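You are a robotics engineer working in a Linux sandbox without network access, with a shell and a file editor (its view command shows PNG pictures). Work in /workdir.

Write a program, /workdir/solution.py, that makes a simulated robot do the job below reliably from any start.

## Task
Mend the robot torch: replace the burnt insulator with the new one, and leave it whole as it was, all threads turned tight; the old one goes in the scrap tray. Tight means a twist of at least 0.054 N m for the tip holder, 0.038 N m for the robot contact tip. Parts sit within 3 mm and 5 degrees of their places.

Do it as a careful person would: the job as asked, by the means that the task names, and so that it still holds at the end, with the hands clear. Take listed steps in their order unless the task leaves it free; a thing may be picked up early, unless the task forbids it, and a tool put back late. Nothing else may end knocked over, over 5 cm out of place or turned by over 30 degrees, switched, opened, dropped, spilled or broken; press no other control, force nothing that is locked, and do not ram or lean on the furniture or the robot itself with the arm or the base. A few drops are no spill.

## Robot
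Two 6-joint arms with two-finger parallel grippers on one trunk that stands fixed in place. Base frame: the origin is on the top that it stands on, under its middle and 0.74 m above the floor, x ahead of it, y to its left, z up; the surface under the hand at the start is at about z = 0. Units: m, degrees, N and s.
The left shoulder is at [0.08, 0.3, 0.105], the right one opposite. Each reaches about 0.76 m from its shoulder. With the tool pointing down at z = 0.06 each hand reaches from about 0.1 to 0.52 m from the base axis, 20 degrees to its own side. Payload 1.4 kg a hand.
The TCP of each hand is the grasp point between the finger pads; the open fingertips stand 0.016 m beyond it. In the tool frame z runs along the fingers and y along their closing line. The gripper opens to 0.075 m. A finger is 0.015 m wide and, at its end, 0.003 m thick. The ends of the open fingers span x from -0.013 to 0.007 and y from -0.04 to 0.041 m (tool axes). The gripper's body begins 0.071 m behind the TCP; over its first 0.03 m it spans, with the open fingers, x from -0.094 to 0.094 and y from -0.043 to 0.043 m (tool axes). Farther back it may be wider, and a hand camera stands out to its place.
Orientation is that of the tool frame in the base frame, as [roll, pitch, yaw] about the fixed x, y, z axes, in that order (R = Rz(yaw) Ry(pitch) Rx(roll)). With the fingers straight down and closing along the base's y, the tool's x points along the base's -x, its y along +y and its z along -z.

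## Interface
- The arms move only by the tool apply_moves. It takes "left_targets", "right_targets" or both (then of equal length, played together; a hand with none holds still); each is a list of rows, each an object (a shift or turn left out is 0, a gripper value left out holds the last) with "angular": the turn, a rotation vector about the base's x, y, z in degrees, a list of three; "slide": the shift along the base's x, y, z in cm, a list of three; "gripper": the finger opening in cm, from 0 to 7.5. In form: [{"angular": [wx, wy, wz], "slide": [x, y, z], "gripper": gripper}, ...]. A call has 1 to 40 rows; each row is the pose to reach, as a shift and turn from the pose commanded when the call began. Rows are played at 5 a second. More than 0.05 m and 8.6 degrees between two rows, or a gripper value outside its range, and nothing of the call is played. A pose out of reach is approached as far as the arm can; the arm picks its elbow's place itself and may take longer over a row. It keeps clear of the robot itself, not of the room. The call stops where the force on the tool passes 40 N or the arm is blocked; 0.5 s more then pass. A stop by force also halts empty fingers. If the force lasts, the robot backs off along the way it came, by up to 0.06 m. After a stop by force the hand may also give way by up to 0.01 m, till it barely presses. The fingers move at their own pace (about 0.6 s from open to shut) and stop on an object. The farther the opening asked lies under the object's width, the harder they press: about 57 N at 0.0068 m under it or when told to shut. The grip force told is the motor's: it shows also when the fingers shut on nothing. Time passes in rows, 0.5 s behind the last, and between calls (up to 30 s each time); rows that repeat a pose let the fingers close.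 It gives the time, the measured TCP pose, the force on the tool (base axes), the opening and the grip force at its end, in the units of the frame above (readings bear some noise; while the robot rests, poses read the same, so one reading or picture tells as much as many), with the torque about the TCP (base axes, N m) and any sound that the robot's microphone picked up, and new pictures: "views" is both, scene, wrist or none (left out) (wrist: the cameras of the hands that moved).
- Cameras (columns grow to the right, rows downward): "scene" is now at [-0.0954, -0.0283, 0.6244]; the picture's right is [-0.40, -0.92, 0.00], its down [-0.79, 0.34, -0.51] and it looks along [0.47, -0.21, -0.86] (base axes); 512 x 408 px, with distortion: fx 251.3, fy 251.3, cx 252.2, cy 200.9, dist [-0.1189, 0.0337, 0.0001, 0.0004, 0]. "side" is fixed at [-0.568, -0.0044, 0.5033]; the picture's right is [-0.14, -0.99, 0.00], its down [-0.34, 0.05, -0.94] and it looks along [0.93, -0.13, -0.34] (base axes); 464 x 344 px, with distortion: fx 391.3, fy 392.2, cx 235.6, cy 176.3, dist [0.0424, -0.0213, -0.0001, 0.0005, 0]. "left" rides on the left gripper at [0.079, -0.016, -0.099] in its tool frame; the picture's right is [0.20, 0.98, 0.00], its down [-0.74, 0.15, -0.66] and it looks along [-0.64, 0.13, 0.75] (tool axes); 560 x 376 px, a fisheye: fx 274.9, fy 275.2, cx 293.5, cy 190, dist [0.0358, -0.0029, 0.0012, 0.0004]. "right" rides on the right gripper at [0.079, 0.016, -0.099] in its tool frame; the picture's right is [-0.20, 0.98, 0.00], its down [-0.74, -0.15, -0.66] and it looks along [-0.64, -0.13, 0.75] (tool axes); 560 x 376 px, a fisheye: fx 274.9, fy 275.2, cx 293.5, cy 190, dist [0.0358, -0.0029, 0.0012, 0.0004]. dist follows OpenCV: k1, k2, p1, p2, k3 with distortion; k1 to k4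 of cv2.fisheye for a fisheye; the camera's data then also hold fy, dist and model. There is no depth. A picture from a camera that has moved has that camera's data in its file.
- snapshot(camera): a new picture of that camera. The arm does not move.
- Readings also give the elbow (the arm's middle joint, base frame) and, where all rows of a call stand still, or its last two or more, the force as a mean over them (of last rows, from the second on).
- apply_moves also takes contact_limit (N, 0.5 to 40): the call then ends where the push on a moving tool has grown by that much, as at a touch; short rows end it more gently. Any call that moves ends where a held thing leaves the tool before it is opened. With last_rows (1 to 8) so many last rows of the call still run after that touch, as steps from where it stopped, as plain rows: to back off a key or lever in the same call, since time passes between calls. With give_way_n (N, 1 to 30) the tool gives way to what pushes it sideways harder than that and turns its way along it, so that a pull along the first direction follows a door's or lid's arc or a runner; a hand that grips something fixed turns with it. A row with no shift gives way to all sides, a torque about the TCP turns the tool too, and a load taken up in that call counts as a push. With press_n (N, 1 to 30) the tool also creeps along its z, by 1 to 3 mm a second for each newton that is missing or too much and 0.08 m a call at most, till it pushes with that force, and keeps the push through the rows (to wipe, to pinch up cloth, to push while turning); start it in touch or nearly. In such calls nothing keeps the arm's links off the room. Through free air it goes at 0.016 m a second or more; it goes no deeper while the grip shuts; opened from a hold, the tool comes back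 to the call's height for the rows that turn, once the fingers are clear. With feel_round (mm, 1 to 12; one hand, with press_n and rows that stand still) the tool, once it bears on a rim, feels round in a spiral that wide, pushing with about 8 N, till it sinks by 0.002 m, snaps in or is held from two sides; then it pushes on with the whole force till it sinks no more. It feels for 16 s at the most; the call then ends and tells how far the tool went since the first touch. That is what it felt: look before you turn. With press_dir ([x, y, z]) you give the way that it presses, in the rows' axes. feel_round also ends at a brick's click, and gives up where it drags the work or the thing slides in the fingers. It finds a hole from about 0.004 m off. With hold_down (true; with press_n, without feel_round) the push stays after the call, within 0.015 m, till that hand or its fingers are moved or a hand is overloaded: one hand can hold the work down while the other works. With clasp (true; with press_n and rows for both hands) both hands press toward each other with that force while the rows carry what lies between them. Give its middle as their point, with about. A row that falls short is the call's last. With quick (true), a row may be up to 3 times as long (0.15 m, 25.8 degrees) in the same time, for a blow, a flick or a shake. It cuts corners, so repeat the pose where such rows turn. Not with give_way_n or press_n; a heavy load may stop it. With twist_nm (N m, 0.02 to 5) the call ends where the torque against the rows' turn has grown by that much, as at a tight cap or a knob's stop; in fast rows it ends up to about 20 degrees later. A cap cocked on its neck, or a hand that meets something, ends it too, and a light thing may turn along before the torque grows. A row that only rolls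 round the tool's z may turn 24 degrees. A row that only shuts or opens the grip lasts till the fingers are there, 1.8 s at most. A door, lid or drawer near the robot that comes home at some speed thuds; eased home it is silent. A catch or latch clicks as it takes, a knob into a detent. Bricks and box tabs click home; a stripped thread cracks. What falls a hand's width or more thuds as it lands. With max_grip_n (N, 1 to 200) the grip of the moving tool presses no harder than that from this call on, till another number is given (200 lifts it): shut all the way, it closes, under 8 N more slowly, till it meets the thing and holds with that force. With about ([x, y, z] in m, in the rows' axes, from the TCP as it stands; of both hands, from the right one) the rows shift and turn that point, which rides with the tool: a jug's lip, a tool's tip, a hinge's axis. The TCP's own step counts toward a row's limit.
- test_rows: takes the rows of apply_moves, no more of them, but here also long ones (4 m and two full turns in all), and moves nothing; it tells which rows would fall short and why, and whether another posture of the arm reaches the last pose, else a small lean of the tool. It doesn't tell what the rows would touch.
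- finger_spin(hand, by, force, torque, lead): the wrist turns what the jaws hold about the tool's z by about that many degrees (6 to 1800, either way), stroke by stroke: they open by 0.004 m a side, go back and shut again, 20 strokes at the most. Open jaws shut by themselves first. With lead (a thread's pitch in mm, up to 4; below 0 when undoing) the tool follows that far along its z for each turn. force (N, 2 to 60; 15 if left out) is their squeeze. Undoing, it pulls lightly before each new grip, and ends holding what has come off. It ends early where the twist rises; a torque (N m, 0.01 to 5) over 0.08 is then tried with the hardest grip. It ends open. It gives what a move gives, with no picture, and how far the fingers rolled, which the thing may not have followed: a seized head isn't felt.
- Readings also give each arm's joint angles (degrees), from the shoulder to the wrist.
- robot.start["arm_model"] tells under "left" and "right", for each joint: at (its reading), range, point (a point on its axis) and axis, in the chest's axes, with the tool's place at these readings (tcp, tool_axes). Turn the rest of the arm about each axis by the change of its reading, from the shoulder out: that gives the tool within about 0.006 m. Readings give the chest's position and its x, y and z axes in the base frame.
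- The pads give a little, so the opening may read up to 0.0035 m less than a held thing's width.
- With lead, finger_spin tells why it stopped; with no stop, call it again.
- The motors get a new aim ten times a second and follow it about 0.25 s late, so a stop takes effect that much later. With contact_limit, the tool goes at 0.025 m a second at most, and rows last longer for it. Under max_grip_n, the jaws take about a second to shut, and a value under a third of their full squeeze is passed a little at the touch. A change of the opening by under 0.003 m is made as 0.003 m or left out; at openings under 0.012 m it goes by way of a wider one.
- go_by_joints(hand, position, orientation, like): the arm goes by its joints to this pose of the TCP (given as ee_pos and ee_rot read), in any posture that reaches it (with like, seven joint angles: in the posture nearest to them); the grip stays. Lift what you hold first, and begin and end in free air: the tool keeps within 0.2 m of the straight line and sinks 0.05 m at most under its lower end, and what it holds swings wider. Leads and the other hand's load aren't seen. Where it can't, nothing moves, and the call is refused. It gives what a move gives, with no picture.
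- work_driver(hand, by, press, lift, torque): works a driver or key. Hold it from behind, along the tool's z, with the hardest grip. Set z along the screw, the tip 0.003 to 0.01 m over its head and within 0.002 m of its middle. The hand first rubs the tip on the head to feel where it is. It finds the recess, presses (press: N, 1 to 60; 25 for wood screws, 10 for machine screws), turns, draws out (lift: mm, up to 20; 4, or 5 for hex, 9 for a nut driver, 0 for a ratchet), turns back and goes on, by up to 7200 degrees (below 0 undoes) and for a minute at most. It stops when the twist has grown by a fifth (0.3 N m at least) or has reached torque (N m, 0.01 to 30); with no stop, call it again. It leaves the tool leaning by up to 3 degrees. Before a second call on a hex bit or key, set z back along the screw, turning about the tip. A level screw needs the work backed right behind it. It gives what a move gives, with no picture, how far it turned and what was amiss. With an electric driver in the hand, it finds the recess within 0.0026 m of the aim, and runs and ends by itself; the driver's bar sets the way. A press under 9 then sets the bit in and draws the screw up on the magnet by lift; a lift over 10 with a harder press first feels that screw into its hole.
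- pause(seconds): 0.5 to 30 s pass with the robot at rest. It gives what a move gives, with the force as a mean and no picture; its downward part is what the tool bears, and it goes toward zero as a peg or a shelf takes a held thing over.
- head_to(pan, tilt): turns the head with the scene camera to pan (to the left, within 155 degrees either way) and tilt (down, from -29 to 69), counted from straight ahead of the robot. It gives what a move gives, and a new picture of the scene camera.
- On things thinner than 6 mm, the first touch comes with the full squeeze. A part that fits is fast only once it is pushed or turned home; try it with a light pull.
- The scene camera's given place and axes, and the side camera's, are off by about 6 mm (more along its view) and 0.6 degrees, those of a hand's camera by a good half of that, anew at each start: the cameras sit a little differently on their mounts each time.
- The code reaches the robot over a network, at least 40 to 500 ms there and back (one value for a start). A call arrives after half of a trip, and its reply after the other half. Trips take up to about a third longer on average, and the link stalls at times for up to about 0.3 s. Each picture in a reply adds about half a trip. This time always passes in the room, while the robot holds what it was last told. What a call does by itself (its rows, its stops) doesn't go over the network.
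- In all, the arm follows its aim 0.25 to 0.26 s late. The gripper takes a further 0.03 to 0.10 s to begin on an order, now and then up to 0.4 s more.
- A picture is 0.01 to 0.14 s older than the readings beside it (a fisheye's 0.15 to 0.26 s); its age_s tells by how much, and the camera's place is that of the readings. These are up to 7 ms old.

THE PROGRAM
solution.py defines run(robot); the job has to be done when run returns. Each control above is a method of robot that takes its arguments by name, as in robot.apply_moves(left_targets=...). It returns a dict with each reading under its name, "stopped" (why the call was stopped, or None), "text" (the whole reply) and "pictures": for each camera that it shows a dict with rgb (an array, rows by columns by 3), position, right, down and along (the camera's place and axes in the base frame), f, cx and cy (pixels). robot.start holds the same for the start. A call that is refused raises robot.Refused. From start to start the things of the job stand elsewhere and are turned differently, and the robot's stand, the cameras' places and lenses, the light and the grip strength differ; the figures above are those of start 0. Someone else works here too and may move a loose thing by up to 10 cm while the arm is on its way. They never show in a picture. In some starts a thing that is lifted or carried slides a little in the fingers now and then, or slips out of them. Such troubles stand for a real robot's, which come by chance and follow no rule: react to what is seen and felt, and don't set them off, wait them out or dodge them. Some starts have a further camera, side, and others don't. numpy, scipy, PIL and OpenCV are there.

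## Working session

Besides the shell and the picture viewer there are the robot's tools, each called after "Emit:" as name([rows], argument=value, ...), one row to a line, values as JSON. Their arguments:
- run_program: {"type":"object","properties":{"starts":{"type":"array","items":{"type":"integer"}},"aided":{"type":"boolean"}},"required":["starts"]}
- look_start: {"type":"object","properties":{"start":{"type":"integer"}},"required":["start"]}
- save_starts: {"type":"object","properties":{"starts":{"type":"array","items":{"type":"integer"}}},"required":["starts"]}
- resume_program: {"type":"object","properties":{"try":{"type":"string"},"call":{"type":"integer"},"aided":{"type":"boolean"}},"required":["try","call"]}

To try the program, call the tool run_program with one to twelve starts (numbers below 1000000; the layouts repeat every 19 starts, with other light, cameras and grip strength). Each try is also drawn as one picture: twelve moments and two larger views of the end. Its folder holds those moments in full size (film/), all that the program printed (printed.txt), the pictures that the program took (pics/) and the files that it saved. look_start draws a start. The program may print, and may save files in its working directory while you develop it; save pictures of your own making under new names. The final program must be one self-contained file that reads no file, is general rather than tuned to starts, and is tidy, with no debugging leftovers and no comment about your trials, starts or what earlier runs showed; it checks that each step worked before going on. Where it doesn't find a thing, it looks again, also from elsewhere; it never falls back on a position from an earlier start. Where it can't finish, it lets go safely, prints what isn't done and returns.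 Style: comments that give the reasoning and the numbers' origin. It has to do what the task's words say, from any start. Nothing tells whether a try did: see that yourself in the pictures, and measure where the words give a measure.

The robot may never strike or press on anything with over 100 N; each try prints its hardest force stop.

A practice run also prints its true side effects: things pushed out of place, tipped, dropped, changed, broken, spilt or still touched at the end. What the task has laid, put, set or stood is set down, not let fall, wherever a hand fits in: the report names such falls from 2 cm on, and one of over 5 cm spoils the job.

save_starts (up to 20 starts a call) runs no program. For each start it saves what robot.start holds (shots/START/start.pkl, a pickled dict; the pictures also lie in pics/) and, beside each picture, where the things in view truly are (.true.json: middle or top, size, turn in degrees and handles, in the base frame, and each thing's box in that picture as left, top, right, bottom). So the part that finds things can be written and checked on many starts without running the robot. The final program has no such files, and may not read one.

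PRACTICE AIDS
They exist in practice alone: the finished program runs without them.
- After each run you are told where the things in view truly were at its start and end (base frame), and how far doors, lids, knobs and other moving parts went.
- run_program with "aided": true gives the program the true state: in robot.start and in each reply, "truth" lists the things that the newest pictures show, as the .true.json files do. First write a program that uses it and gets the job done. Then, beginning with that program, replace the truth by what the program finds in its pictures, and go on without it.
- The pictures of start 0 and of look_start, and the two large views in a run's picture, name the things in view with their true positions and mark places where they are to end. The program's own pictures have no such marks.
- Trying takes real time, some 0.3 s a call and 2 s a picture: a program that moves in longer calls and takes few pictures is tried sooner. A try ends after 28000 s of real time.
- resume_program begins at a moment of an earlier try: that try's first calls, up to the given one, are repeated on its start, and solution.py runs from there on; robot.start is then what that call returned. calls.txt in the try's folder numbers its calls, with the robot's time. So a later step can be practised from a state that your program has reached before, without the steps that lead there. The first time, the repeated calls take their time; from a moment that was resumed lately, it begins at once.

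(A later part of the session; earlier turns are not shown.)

```bash
cd /workdir && sed -n 248,268p src/g_job.py; cat dev/x.py dev/drop.py dev/ed.py; cat dev/mock.py
```

```text
            view = self.look_at(at_height(point, floor + part.height), 0.045, aside, (part,))
            if view is None:
                return nothing
            views.append(view)
            if in_tray(view, at_height(point, TRAY_FLOOR)):
                floor = max(floor, TRAY_FLOOR)
            foot = sight([view], part, at_height(point, floor), 0.014)
            leads = [foot + part.band.mean() * UP] if foot is not None else self.leads(view, part, point)
            if not leads:
                return nothing
            if beside(leads[0], point) > 0.04 and len(views) == 1:
                self.note(part, at_height(leads[0], floor))
            point = leads[0]
        foot, axis, share = find_pose(views, part, point, floor)
        # The two views tell the height to about 2 mm; where it is that near the expected one, that is the better guess.
        above = foot[2] - floor if axis[2] > 0.95 else foot[2] + axis[2] * part.lying_pinch - part.across / 2
        if above < 4 * MM:
            ray = views[-1].p - foot - axis * part.band.mean()
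            foot = foot - ray * above / ray[2]
        return share, foot, axis, views

# ---- dev helpers: logging round the real program
import pickle, copy, time, traceback, sys
np.set_printoptions(precision=2,suppress=True,linewidth=190)
import builtins
def log(*a):
    with open('log.txt','a') as f: builtins.print(*a,file=f)
def say(*a): log('>>>',*a); builtins.print(*a)
class Rec:
    def __init__(s,robot,n=0): s._r=robot; s.n=n; s.start=robot.start; s.Refused=robot.Refused; s.last=robot.start
    def __getattr__(s,k):
        f=getattr(s._r,k)
        def g(**kw):
            r=f(**kw); s.n+=1; s.last=r
            extra=[l for l in r['text'].split('\n') if l.startswith(('heard','stopped')) or 'short' in l]
            if extra: log(f"    ![{s.n}] t={r.get('t')} {extra}")
            return r
        return g
def slim(w): return {k:v for k,v in w.__dict__.items() if k not in ('tones','colours','gradients')}
def load_views(path):
    out=[]
    ds=[]
    with open(path,'rb') as f:
        while f.peek(1):
            d=pickle.load(f); ds+=d if isinstance(d,list) else [d]
    for d in ds:
        if d['hidden'].ndim==1: d['hidden']=np.unpackbits(d['hidden']).reshape(d['rgb'].shape[:2])>0
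        v=View.__new__(View); v.carried=np.zeros(d['rgb'].shape[:2],bool); v.__dict__.update(d); out.append(v)
    return out
def truth(r,name):
    for t in r.get('truth',[]) or []:
        if name in t['name'] and 'centre' in t: return t
PARTS={p.name:p for p in (NOZZLE,DIFFUSER,HOLDER,BURNT,FRESH)}
class Pk(pickle.Pickler):
    def persistent_id(s,o):
        if isinstance(o,Part): return 'P'+o.name
        if isinstance(o,Rec): return 'R'
        if isinstance(o,type) and o in (Job,Hand,Chain,Room,Hold,View): return 'C'+o.__name__
def unpickle(path,robot=None):
    class U(pickle.Unpickler):
        def persistent_load(s,k): return robot if k=='R' else PARTS[k[1:]] if k[0]=='P' else globals()[k[1:]]
    return U(open(path,'rb')).load()
LOG=[]; VIEWS=[]; DEV={}
def _wrap(cls,name,after):
    f=getattr(cls,name)
    def g(self,*a,**k):
        r=f(self,*a,**k); after(self,r,*a,**k); return r
    setattr(cls,name,g)
def _sent(h,r,aims,opening=None,**o):
    LOG.append(dict(n=h.robot.n,t=h.reply['t'],aim=np.array(aims[-1]),q=h.q.copy(),p=h.pose()[0],sag=h.sag.copy(),F=h.force,T=h.torque,w=h.width,o=o,opening=opening,stop=r))
_wrap(Hand,'send',_sent)
def _looked(h,v):
    v.n=h.robot.n; v.truth=h.robot.last.get('truth'); j=DEV.get('job'); v.stage=DEV.get('stage')
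    v.held=None if j is None or j.hold is None else (j.hold.part.name,j.hold.lean,j.hold.foot.copy(),j.hold.axis.copy())
    d=slim(v); d['hidden']=np.packbits(d['hidden']); d.pop('carried',None)
    with open('all.views','ab') as f: pickle.dump(d,f)
_wrap(Hand,'look',_looked)
def at(j): return f"[{j.robot.n}|{j.hand.reply['t']:.0f}s]"
def tt(j,part):
    t=truth(j.robot.last,{'nozzle':'nozzle','diffuser':'diffuser'}.get(part.name,part.name))
    return '' if not t else f" *{t['centre']} y{t['yaw']} t{t['tilt']}"
FITS=[]; _refit=refit
def refit(*a):
    r=_refit(*a); FITS.append(r); del FITS[:-40]; return r
_as=Hold.as_seen
def _as_seen(h,view):
    FITS.clear(); r=_as(h,view); j=DEV.get('job')
    def d(f): return f"d={(f[0]+f[1]*h.pinch-h.foot-h.axis*h.pinch)*1000} a={np.degrees(np.cross(h.axis,f[1]))[:2]} s={f[2]:.2f}"
    w=max(FITS[1:],key=lambda f:f[2],default=None)
    if j: log(f"  {at(j)} hold {h.part.name} {d(FITS[0])}"+(f" | wide {d(w)}" if w else '')+(' CHANGED' if r is not h else '')+tt(j,h.part))
    return r
Hold.as_seen=_as_seen
_wrap(Job,'height_on_torch',lambda j,r,part,view: log(f"  {at(j)} seat {part.name} dz={(FITS[-1][0][2]-part.seat)*1000:.1f} share {FITS[-1][2]:.2f}{tt(j,part)}"))
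_wrap(Job,'inspect',lambda j,r,part,point,floor: log(f"  {at(j)} inspect {part.name} at {point*1000} -> "+(f"foot {r[1]*1000} axis {r[2]} share {r[0]:.2f}" if r[3] else 'no')+tt(j,part)))
_wrap(Job,'close_on',lambda j,r,part: log(f"  {at(j)} grip {part.name} w={j.hand.width*1000:.1f} lean {j.hold.lean:.1f} tilt {j.hold.tilt:.0f} yaw {wrap(j.hand.yaw()-j.outward(j.hand.pose()[0])):.0f} at {j.held_foot()*1000}"))
_wrap(Job,'let_go',lambda j,r,foot: log(f"  {at(j)} let go at {foot*1000} r={beside(foot,j.hand.chain.foot):.2f}"))
_ins=Job.insert; _br=Job.bring; PECKS=[]
def _bring(j,foot,yaw,step=0.004,**o):
    r=_br(j,foot,yaw,step,**o)
    if step==0.0015: PECKS.append(np.r_[(turn(-UP*yaw)@(j.held_foot()-DEV['axis']))[:2],r]*1000)
    return r
def _insert(j,axis,mouth,rest,yaw):
    PECKS.clear(); DEV['axis']=axis; part=j.hold.part
    try: _ins(j,axis,mouth,rest,yaw)
    finally: log(f"  {at(j)} pecks {len(PECKS)}: "+' '.join('(%.1f %.1f %.1f)'%tuple(p) for p in PECKS)+(f" dz={(j.feet[part][2]-rest)*1000:.1f}" if part in j.feet else ''))
Job.bring=_bring; Job.insert=_insert
_wrap(Job,'twist',lambda j,r,hold,z,lag,most: log(f"  {at(j)} twist {r} lags",np.array([abs(e['aim'][5]-e['sag'][5]-e['q'][5]) for e in LOG[-8:]]).round(1)))
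def _surveyed(j,r):
    t=truth(j.robot.start,'nozzle')
    log(f"  {at(j)} offset {j.hand.offset} mount {j.hand.mount} torch {j.torch*1000} {t and t['centre']} cloud {j.room.cloud and j.room.cloud.n}")
_wrap(Job,'survey',_surveyed)
_steps=Job.steps
def _logged_steps(job):
    def step(k,name,f,*args):
        def g():
            again=DEV.get('stage')==k; DEV['stage']=k; DEV['job']=job
            if again: return f(*args)
            if job.hand is not None:
                reply,job.hand.reply=job.hand.reply,None
                with open(f'{k}.ck','wb') as o: Pk(o).dump((job.robot.n,{a:b for a,b in job.__dict__.items() if a!='scenes'}))
                job.hand.reply=reply
            log(f"{k} {name} (call {job.robot.n}, real {time.time()-DEV['t0']:.0f}s)"); sys.stdout.flush()
            f(*args)
        def h():
            try: g()
            except Astray: raise
            except Exception: log(''.join(l for l in traceback.format_exc().splitlines(True) if 'File' in l or l[0]!=' ')[-500:]); raise
        return name,h
    # the two survey steps share the number 0
    return [step(k,*s) for k,s in ((max(i-1,0),s) for i,s in enumerate(_steps(job))) if DEV.get('first',0)<=k<DEV.get('last',99)]
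Job.steps=_logged_steps
_run=run
def run(robot):
    DEV['t0']=time.time(); robot=Rec(robot); globals()['print']=say
    if DEV.get('resume'):
        robot.n,state=unpickle('/workdir/runs/%s/%d.ck'%(DEV['resume'],DEV['first']),robot)
        def init(job,r): job.__dict__.update(state); job.hand.reply=robot.start; job.goal=job.goal or (np.zeros(3),np.eye(3)); job.__dict__.setdefault("shunned",[np.zeros(3)])
        Job.__init__=init
    try: _run(robot)
    finally:
        pickle.dump(LOG,open('send.pkl','wb'))
        import resource; log(f"end real {time.time()-DEV['t0']:.0f}s cpu {time.process_time():.0f}s mem {resource.getrusage(0).ru_maxrss//1024}MB")
# dev test: let parts fall on purpose, at a random place of a carry, to practise the recovery
_go=Job.go
def _dropping_go(j,path,opening=None):
    if 'rng' not in DEV:
        DEV['rng']=np.random.default_rng(int(abs(j.robot.start['pictures']['scene']['f'])*1000)+DEV.get('seed',0))
        DEV['drops']=set(DEV['rng'].choice(DEV.get('among',[1,2,3,4,5,6,8,9]),DEV.get('count',3),replace=False))
    if j.hold is not None and DEV['stage'] in DEV['drops']:
        DEV['drops'].discard(DEV['stage']); k=1+int(DEV['rng'].random()*(len(path)-1))
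        j.hand.follow(path[:k]); log(f"  TEST DROP {j.hold.part.name} from {j.held_foot()*1000}")
        j.hand.grip(j.hand.width+0.008); j.hand.grip(0.0); j.check_grip()
    return _go(j,path,opening)
Job.go=_dropping_go
def rep(f,a,b):
    f='/workdir/src/'+f; s=open(f).read(); assert s.count(a)==1,(f,a,s.count(a)); open(f,'w').write(s.replace(a,b))
def between(f,a,b,new):
    f='/workdir/src/'+f; s=open(f).read(); assert s.count(a)==1,(a,s.count(a)); i=s.index(a); k=s.index(b,i); open(f,'w').write(s[:i]+new+s[k:])
# offline kinematic mock: finds planning dead ends for parts lying at random places
import sys,glob,collections,io,contextlib
exec(open('/workdir/dev/core.py').read())
import pickle,time,traceback
np.set_printoptions(precision=3,suppress=True,linewidth=190)
PARTS={p.name:p for p in (NOZZLE,DIFFUSER,HOLDER,BURNT,FRESH)}
def unpickle(path):
    class U(pickle.Unpickler):
        def persistent_load(s,k): return None if k=='R' else PARTS[k[1:]] if k[0]=='P' else globals()[k[1:]]
    return U(open(path,'rb')).load()
W={}; S={}
def follow(h,path,free=True,opening=None,**o):
    j=S['job']
    if opening is not None: h.width=opening
    if len(path)>1:
        p,R=h.pose(np.array(path)); ig=('torch','base','plate',S['part'],DIFFUSER)
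        pts=hand_points(h.width); P=p[:,None]+pts@R.transpose(0,2,1)
        S['low']=min(S['low'],P[:,pts[:,2]<-0.02,2].min())
    h.q=np.array(path[-1]); S['rows']+=len(path)
Hand.follow=follow
def grip(h,opening,force=None): h.width=opening if opening>0 else S['target'].across-0.001
Hand.grip=grip
Hand.settle=lambda h,p,R,*a,**k: h.move(p,R)
Job.look=lambda j: "view"
Job.scene=lambda j,pan=None: 'view'
Room.add_views=lambda r,views,found=None: None
Hold.as_seen=lambda h,v: h
def inspect(j,part,point,floor):
    j.note(part,at_height(point,floor))
    for aside in (-30,30):
        if j.look_at(at_height(point,floor+part.height),0.045,aside,(part,)) is None: S['ev'].append('nolook'); return 0,point,UP,[]
    return 1,*W[part],['view']
Job.inspect=inspect
Job.leads=lambda j,view,part,near: [W[part][0]+W[part][1]*part.band.mean()]
_reach=Job.reach_for
def reach(j,part,views=(),to_carry=True): S['target']=part; _reach(j,part,(),to_carry)
Job.reach_for=reach
_close=Job.close_on
def close(j,part):
    _close(j,part); h=j.hold; S['ev'].append(f"{part.name[:3]}:{h.lean:.0f}/{h.tilt:.0f}@{beside(j.held_foot(),j.hand.chain.foot):.2f}")
Job.close_on=close
_let=Job.let_go
def let(j,foot):
    h=j.hold; ax=j.hand.pose()[1]@h.axis; _let(j,foot)
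    if angle_between(ax,UP)<=h.part.steady+1: W[h.part]=(foot,UP)
    else: W[h.part]=(at_height(foot,h.part.across/2),unit(ax*[1,1,0]))
Job.let_go=let
def stand_down(j,spot,yaw):
    rest=spot+j.hold.part.radius*np.sin(np.radians(j.hold.tilt))*UP
    j.bring(rest+5*MM*UP,yaw); j.bring(rest-2*MM*UP,yaw); j.bring(rest,yaw); j.let_go(at_height(j.held_foot(),spot[2] if j.hold.tilt<45 else rest[2]))
Job.stand_down=stand_down
def insert(j,axis,mouth,rest,yaw):
    j.bring(at_height(axis,mouth+3*MM),yaw); j.bring(at_height(axis,rest-3*MM),yaw); j.bring(at_height(axis,rest),yaw); j.let_go(j.held_foot())
Job.insert=insert
sight=lambda views,part,foot,half: W[part][0] if W[part][1][2]>.95 else None
in_tray=lambda v,p: beside(p,S['job'].tray)<0.03
def find_tray(j): assert j.look_at(at_height(j.tray,0.01),0.12); return at_height(j.tray,TRAY_FLOOR)
Job.find_tray=find_tray
Job.height_on_torch=lambda j,part,view: W[part][0][2] if beside(W[part][0],j.torch)<0.005 else None
Job.push_nozzle=lambda j: None
def scenario(ck,k,rng,spread=0.07):
    n,st=unpickle(ck); j=Job.__new__(Job); j.__dict__.update(st); j.goal=np.zeros(3),np.eye(3); j.shunned=[np.zeros(3)]; j.hand.reply={'stopped':None}; j.screwed=False
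    part,leave={1:(NOZZLE,j.put_aside),2:(DIFFUSER,j.put_aside),3:(HOLDER,j.put_aside),4:(BURNT,j.scrap),5:(FRESH,j.put_on),6:(HOLDER,j.put_on),8:(DIFFUSER,j.put_on),9:(NOZZLE,j.put_on)}[k]
    W.clear(); W.update({p:(f,j.axes[p]) for p,f in j.feet.items()}); S.update(job=j,part=part,ev=[],low=1,rows=0)
    a=j.torch; b=j.tray if k==4 else j.feet[part] if k>4 else j.torch+0.14*heading(j.outward(j.torch)+rng.choice([-100,100]))
    j.note(part,None)
    for _ in range(1000):
        mid=at_height(a+(b-a)*rng.random()+rng.normal(size=3)*spread,0)
        axis=UP if part.height<0.02 and rng.random()<0.4 else heading(rng.random()*360)
        foot=mid if axis is UP else mid-axis*part.height/2+part.across/2*UP
        if j.room.gaps(np.linspace(foot,foot+axis*part.height,5)*[1,1,0]).min()>part.radius*0.8 and beside(mid,j.torch)>0.031: break
    W[part]=(foot,axis); j.note(part,mid)
    j.hand.width=0.0
    desc=f"{ck.split('/')[1][4:]} {part.name} r={beside(mid,j.hand.chain.foot):.2f} gap={j.room.gaps(mid[None],(part,))[0]*1000:.0f} dir={'up' if axis is UP else round(wrap(bearing(axis)-j.outward(mid)))}"
    out=io.StringIO()
    try:
        with contextlib.redirect_stdout(out): j.persist(j.shift,part,leave)
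        res='ok'
    except Trouble as e: res=str(e)
    except Exception as e: res='CRASH '+traceback.format_exc()[-400:]
    msgs=collections.Counter(l[14:] for l in out.getvalue().splitlines() if 'not standing' not in l and 'better hold' not in l)
    return res,desc,S['ev'],dict(msgs),S['low']
if __name__=='__main__':
    ks=[int(a) for a in sys.argv[1].split(',')]; N=int(sys.argv[2]); seed0=int(sys.argv[3]) if len(sys.argv)>3 else 0
    for k in ks:
        cks=sorted(glob.glob(f'runs/023_*/{k}.ck')); c=collections.Counter(); picks=[]; shown=0; t=time.time()
        for i in range(seed0,seed0+N):
            res,desc,ev,msgs,low=scenario(cks[i%len(cks)],k,np.random.default_rng(i*10+k))
            c[res[:40]]+=1
            if res=='ok': picks.append(sum(':' in e for e in ev))
            if res!='ok' or len(ev)>4 or low<0.004 or N<4: shown+=1; shown<9 and print(' ',i,res[-30:],'|',desc,' '.join(ev[:5]),msgs or '','low %.0f'%(low*1000))
        print(k,dict(c),'picks',collections.Counter(picks),'%.0fs'%(time.time()-t))
```

```bash
cd /workdir && grep -h -A1 -E "inspect tip holder.*axis \[ ?-?0\.[0-9]+ +-?[01]\.[0-9]* +-?0\.[0-4]" runs/02[4-6]_*/log.txt | grep -E "inspect|grip" | cut -c1-220 | head -50; echo; grep -h "let go" runs/023_*/log.txt | awk '{print $NF}' | sort | uniq -c
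```

```text
  [111|278s] inspect tip holder at [ 377.46 -363.25   53.  ] -> foot [ 397.59 -364.01    4.82] axis [-0.66  0.75  0.02] share 0.70 *[0.381, -0.356, 0.008] y-51.0 t93
  [115|290s] inspect diffuser at [ 360.4  -350.14    9.  ] -> foot [ 347.83 -341.73    0.  ] axis [-0. -0.  1.] share 0.93 *[0.346, -0.348, 0.009] y-71.0 t0
  [150|331s] inspect tip holder at [ 299.7  -198.84   53.  ] -> foot [ 264.86 -225.17    9.09] axis [ 0.7  -0.71 -0.06] share 0.80 *[0.285, -0.238, 0.008] y47.0 t94
  [154|343s] inspect diffuser at [ 305.   -317.77    9.  ] -> foot [ 304.98 -317.44    0.  ] axis [-0.  0.  1.] share 0.91 *[0.31, -0.315, 0.009] y-75.0 t0
  [169|369s] inspect tip holder at [ 300.62 -263.2     6.18] -> foot [ 264.71 -222.8     9.81] axis [ 0.64 -0.77 -0.07] share 0.82 *[0.284, -0.236, 0.008] y41.0 t94
  [173|381s] inspect diffuser at [ 304.98 -317.44    9.  ] -> foot [ 301.81 -318.69    0.  ] axis [-0. -0.  1.] share 0.91 *[0.307, -0.316, 0.009] y-74.0 t0
  [116|244s] inspect tip holder at [312.55 213.96  53.  ] -> foot [323.59 279.85   7.2 ] axis [ 0.39  0.92 -0.02] share 0.70 *[0.334, 0.301, 0.008] y66.0 t93
  [121|262s] inspect diffuser at [248.67 314.98   9.  ] -> foot [248.54 314.51   0.  ] axis [-0.  0.  1.] share 0.94 *[0.252, 0.316, 0.009] y-108.0 t0
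  [158|362s] inspect tip holder at [ 323.91 -180.03   53.  ] -> foot [ 328.16 -169.51   11.31] axis [ 0.72  0.69 -0.1 ] share 0.92 *[0.34, -0.147, 0.008] y137.0 t94
  [162|373s] inspect diffuser at [ 411.52 -110.98    9.  ] -> foot [ 412.68 -112.59    0.  ] axis [-0. -0.  1.] share 0.93 *[0.41, -0.102, 0.009] y65.0 t0
  [112|250s] inspect tip holder at [ 460.68 -140.13   53.  ] -> foot [ 476.12 -144.74    7.96] axis [-0.7   0.71 -0.04] share 0.63 *[0.456, -0.134, 0.008] y41.0 t94
  [116|261s] inspect diffuser at [ 430.66 -137.07    9.  ] -> foot [ 418.79 -133.66    0.  ] axis [-0. -0.  1.] share 0.90 *[0.414, -0.136, 0.009] y-130.0 t0
  [279|574s] inspect tip holder at [382.26 147.18  53.  ] -> foot [364.28 153.47   8.54] axis [ 0.66  0.75 -0.05] share 0.81 *[0.38, 0.17, 0.008] y-132.0 t93
  [288|592s] grip tip holder w=10.6 lean 19.1 tilt 90 yaw 67 at [365.72 157.31   9.07]
  [212|462s] inspect tip holder at [226.93 388.83   9.92] -> foot [191.76 425.85   7.1 ] axis [ 0.68 -0.73 -0.02] share 0.71 *[0.21, 0.42, 0.008] y-133.0 t94
  [221|493s] grip tip holder w=10.5 lean 59.5 tilt 1 yaw -73 at [191.54 424.47   7.25]
  [236|536s] inspect tip holder at [189.01 426.84  53.  ] -> foot [188.75 429.79   9.19] axis [-0.22  0.97 -0.06] share 0.71 *[0.189, 0.458, 0.008] y16.0 t94
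  [252|584s] inspect tip holder at [178.64 479.27   6.43] -> foot [196.29 432.27   8.11] axis [-0.33  0.94 -0.04] share 0.57 *[0.19, 0.458, 0.008] y16.0 t94
  [262|618s] grip tip holder w=11.3 lean -12.8 tilt 90 yaw -125 at [196.28 429.25   8.15]
  [278|663s] inspect tip holder at [239.12 415.42  10.05] -> foot [201.68 451.55   8.08] axis [ 0.72 -0.69 -0.04] share 0.81 *[0.22, 0.447, 0.008] y-131.0 t94
  [282|675s] grip tip holder w=10.7 lean 3.8 tilt 90 yaw -76 at [202.39 449.41   8.7 ]
  [297|701s] inspect tip holder at [237.41 415.08  10.05] -> foot [198.01 453.46   7.53] axis [ 0.73 -0.69 -0.03] share 0.80 *[0.216, 0.448, 0.008] y-130.0 t94
  [305|718s] grip tip holder w=10.7 lean 12.1 tilt 90 yaw 102 at [196.52 455.59   8.02]
  [320|748s] inspect tip holder at [246.75 427.43  10.13] -> foot [202.56 451.69   9.61] axis [ 0.88 -0.47 -0.07] share 0.81 *[0.224, 0.452, 0.008] y-116.0 t94
  [325|762s] grip tip holder w=10.7 lean -0.9 tilt 90 yaw -62 at [202.95 451.09   9.57]
  [340|787s] inspect tip holder at [251.78 438.87   9.99] -> foot [200.1  451.02  10.04] axis [ 0.97 -0.21 -0.08] share 0.82 *[0.223, 0.457, 0.008] y-100.0 t94
  [350|807s] grip tip holder w=10.7 lean 59.3 tilt 4 yaw -48 at [198.55 451.26   9.61]
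  [364|841s] inspect tip holder at [199.13 452.94  53.  ] -> foot [197.23 451.86  15.35] axis [-0.02  1.   -0.1 ] share 0.76 *[0.201, 0.483, 0.008] y4.0 t94
  [368|851s] grip tip holder w=10.5 lean 25.2 tilt 90 yaw 36 at [198.23 453.84  15.2 ]
  [382|878s] inspect tip holder at [228.65 444.91  10.17] -> foot [188.99 412.1   10.13] axis [ 0.75  0.65 -0.08] share 0.87 *[0.208, 0.434, 0.008] y-47.0 t94
  [392|896s] grip tip holder w=10.5 lean 59.4 tilt 3 yaw -1 at [185.81 411.92   9.63]
  [406|929s] inspect tip holder at [204.29 427.85  53.  ] -> foot [202.87 432.16   8.87] axis [ 0.17  0.98 -0.05] share 0.77 *[0.21, 0.461, 0.008] y-7.0 t94
  [416|948s] grip tip holder w=10.7 lean 17.4 tilt 90 yaw 30 at [201.7  435.14   8.85]
  [431|986s] inspect tip holder at [217.55 380.42   9.85] -> foot [179.19 420.78   7.35] axis [ 0.68 -0.73 -0.02] share 0.76 *[0.197, 0.415, 0.008] y-133.0 t94
  [442|1011s] grip tip holder w=10.5 lean 59.4 tilt 2 yaw -73 at [179.2  419.26   7.57]
  [112|252s] inspect tip holder at [218.68 223.62  29.55] -> foot [259.92 197.89   7.52] axis [-0.67  0.74 -0.03] share 0.75 *[0.25, 0.215, 0.008] y44.0 t94
  [116|272s] inspect tip holder at [224.54 237.34   6.07] -> foot [259.93 197.37   8.31] axis [-0.66  0.75 -0.04] share 0.85 *[0.25, 0.215, 0.008] y44.0 t94
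  [125|292s] grip tip holder w=10.5 lean 31.8 tilt 90 yaw -26 at [261.7  192.74   9.16]
  [142|335s] inspect tip holder at [189.78 194.3   10.31] -> foot [230.29 222.03   8.14] axis [-0.82 -0.57 -0.04] share 0.67 *[0.218, 0.215, 0.008] y128.0 t94
  [148|355s] grip tip holder w=11.0 lean 2.4 tilt 90 yaw 75 at [231.61 222.92   8.34]
  [164|390s] inspect tip holder at [156.71 195.11   9.84] -> foot [201.35 219.75   6.82] axis [-0.88 -0.48 -0.01] share 0.71 *[0.187, 0.214, 0.008] y122.0 t94
  [173|429s] inspect tip holder at [152.97 193.97   6.11] -> foot [201.26 220.07   7.23] axis [-0.87 -0.49 -0.02] share 0.75 *[0.187, 0.214, 0.008] y122.0 t94
  [186|431s] inspect tip holder at [354.83 263.77  53.  ] -> foot [310.19 253.27   9.86] axis [ 0.82  0.57 -0.07] share 0.84 *[0.324, 0.268, 0.008] y127.0 t94
  [194|452s] inspect tip holder at [356.03 285.53   6.22] -> foot [309.78 253.08   9.92] axis [ 0.83  0.56 -0.07] share 0.72 *[0.324, 0.268, 0.008] y127.0 t94
  [202|472s] inspect tip holder at [354.24 282.09   5.35] -> foot [309.84 254.25  10.32] axis [ 0.83  0.56 -0.08] share 0.82 *[0.324, 0.268, 0.008] y127.0 t94
  [210|494s] inspect tip holder at [351.81 281.44   6.2 ] -> foot [309.96 254.21  10.42] axis [ 0.82  0.56 -0.08] share 0.78 *[0.324, 0.268, 0.008] y127.0 t94
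  [218|514s] inspect tip holder at [355.79 284.19   6.44] -> foot [309.81 253.66   9.29] axis [ 0.83  0.56 -0.06] share 0.74 *[0.324, 0.268, 0.008] y127.0 t94
  [226|535s] inspect tip holder at [354.04 282.33   5.25] -> foot [309.91 253.06   9.38] axis [ 0.82  0.56 -0.06] share 0.87 *[0.324, 0.268, 0.008] y127.0 t94
  [232|554s] inspect tip holder at [353.64 282.83   6.04] -> foot [310.09 253.26   9.84] axis [ 0.83  0.56 -0.07] share 0.74 *[0.324, 0.268, 0.008] y127.0 t94
  [240|574s] inspect tip holder at [356.19 285.41   6.37] -> foot [309.78 253.36  10.41] axis [ 0.82  0.57 -0.08] share 0.74 *[0.324, 0.268, 0.008] y128.0 t94

      5 r=0.17
      3 r=0.18
      2 r=0.19
      2 r=0.21
      1 r=0.22
      7 r=0.25
     13 r=0.26
      5 r=0.27
      1 r=0.28
      7 r=0.29
      6 r=0.30
      6 r=0.31
      6 r=0.32
      8 r=0.33
      1 r=0.34
      5 r=0.35
      7 r=0.36
      1 r=0.40
      1 r=0.41
      1 r=0.49
      2 r=0.50
```

```bash
cd /workdir && grep -h -B3 -A1 "meet the robot" runs/026_*/log.txt | cut -c1-200 | head -60; cat dev/show.py | head -40
```

```text
    ![35] t=64.0 ['heard: thud']
>>> Trying again: the nozzle left the fingers.
  [40|77s] inspect nozzle at [ 293.3  -232.12   44.  ] -> foot [ 264.54 -256.11   12.96] axis [-0.72 -0.7   0.01] share 0.98 *[0.237, -0.287, 0.014] y-46.0 t90
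    ![42] t=91.7 ["right hand out of reach, approached as far as the arm can: row 5 (row 5: the arm would meet the robot's body; short by 0.015 m and 2.0 degrees)"]
    ![44] t=93.5 ["right hand out of reach, approached as far as the arm can: row 1 (row 1: the arm would meet the robot's body; short by 0.008 m and 1.0 degrees)"]
>>> Trying again: the fingers met something on their way to the nozzle.
--
  [200|462s] inspect new insulator at [ 197.99 -185.28    6.  ] -> foot [ 196.96 -185.44    0.  ] axis [-0. -0.  1.] share 0.92 *[0.186, -0.187, 0.006] y-27.0 t0
>>> Trying again: the new insulator has been moved.
  [208|489s] inspect new insulator at [ 196.96 -185.44    6.  ] -> foot [ 145.94 -250.43    0.  ] axis [0. 0. 1.] share 0.79 *[0.136, -0.253, 0.006] y-37.0 t0
    ![209] t=493.4 ["right hand out of reach, approached as far as the arm can: row 15 (row 15: the arm would meet the robot's body; short by 0.007 m and 0.0 degrees)"]
    ![211] t=495.2 ["right hand out of reach, approached as far as the arm can: row 1 (row 1: the arm would meet the robot's body; short by 0.008 m and 1.0 degrees)"]
>>> Trying again: the fingers met something on their way to the new insulator.
  [218|520s] inspect new insulator at [ 145.5  -251.53    6.16] -> foot [ 146.18 -250.75    0.16] axis [0. 0. 1.] share 0.82 *[0.136, -0.253, 0.006] y-37.0 t0
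    ![220] t=532.0 ["right hand out of reach, approached as far as the arm can: row 7 (row 7: the arm would meet the robot's body; short by 0.007 m and 1.0 degrees)"]
  [229|545s] grip new insulator w=18.6 lean -14.8 tilt 0 yaw -56 at [ 145.12 -252.98    0.17]
--
  [157|368s] let go at [202.67 221.51  10.  ] r=0.17
>>> Trying again: the tip holder is not standing.
  [164|390s] inspect tip holder at [156.71 195.11   9.84] -> foot [201.35 219.75   6.82] axis [-0.88 -0.48 -0.01] share 0.71 *[0.187, 0.214, 0.008] y122.0 t94
    ![168] t=414.1 ["left hand out of reach, approached as far as the arm can: row 3 (row 3: the arm would meet the robot's body; short by 0.007 m and 0.0 degrees)"]
>>> Trying again: the fingers met something on their way to the tip holder.
--
  [141|311s] let go at [ 219.6  -121.74   10.  ] r=0.24
>>> Trying again: the tip holder is not standing.
  [147|324s] inspect tip holder at [178.56 -88.21  10.01] -> foot [ 220.77 -120.01    7.04] axis [-0.79  0.61 -0.02] share 0.78 *[0.203, -0.101, 0.008] y-126.0 t94
    ![152] t=335.8 ["right hand out of reach, approached as far as the arm can: row 1 (row 1: the arm would meet the robot's body; short by 0.004 m and 0.0 degrees)"]
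  [157|343s] grip tip holder w=10.7 lean 59.6 tilt 1 yaw 78 at [ 220.17 -122.9     7.1 ]
import sys; sys.path.insert(0,'/workdir/dev')
exec(open('/workdir/dev/core.py').read()); exec(open('/workdir/dev/x.py').read())
def crop(v,point,w=110,h=150,k=3,marks=()):
    m=np.round(v.pixels(point)).astype(int); im=cv2.resize(v.rgb[...,::-1],None,fx=k,fy=k,interpolation=cv2.INTER_CUBIC)
    for px,col in marks:
        for p in px: cv2.circle(im,tuple(np.round(p*k+(k-1)/2).astype(int)),1,col,-1)
    m=np.clip(m,0,np.array(v.rgb.shape[1::-1])-1)
    im=cv2.copyMakeBorder(im,h*k,h*k,w*k,w*k,0); out=im[(m[1]+h-h//2)*k:(m[1]+h-h//2+h)*k,(m[0]+w-w//2)*k:(m[0]+w-w//2+w)*k]
    return np.ascontiguousarray(out[::-1,::-1] if v.fisheye else out)
def sheet(ims,cols,path='/workdir/pics/a.png'):
    ims=list(ims)+[np.zeros_like(ims[0])]*(-len(ims)%cols)
    cv2.imwrite(path,np.vstack([np.hstack(ims[i:i+cols]) for i in range(0,len(ims),cols)]))
```

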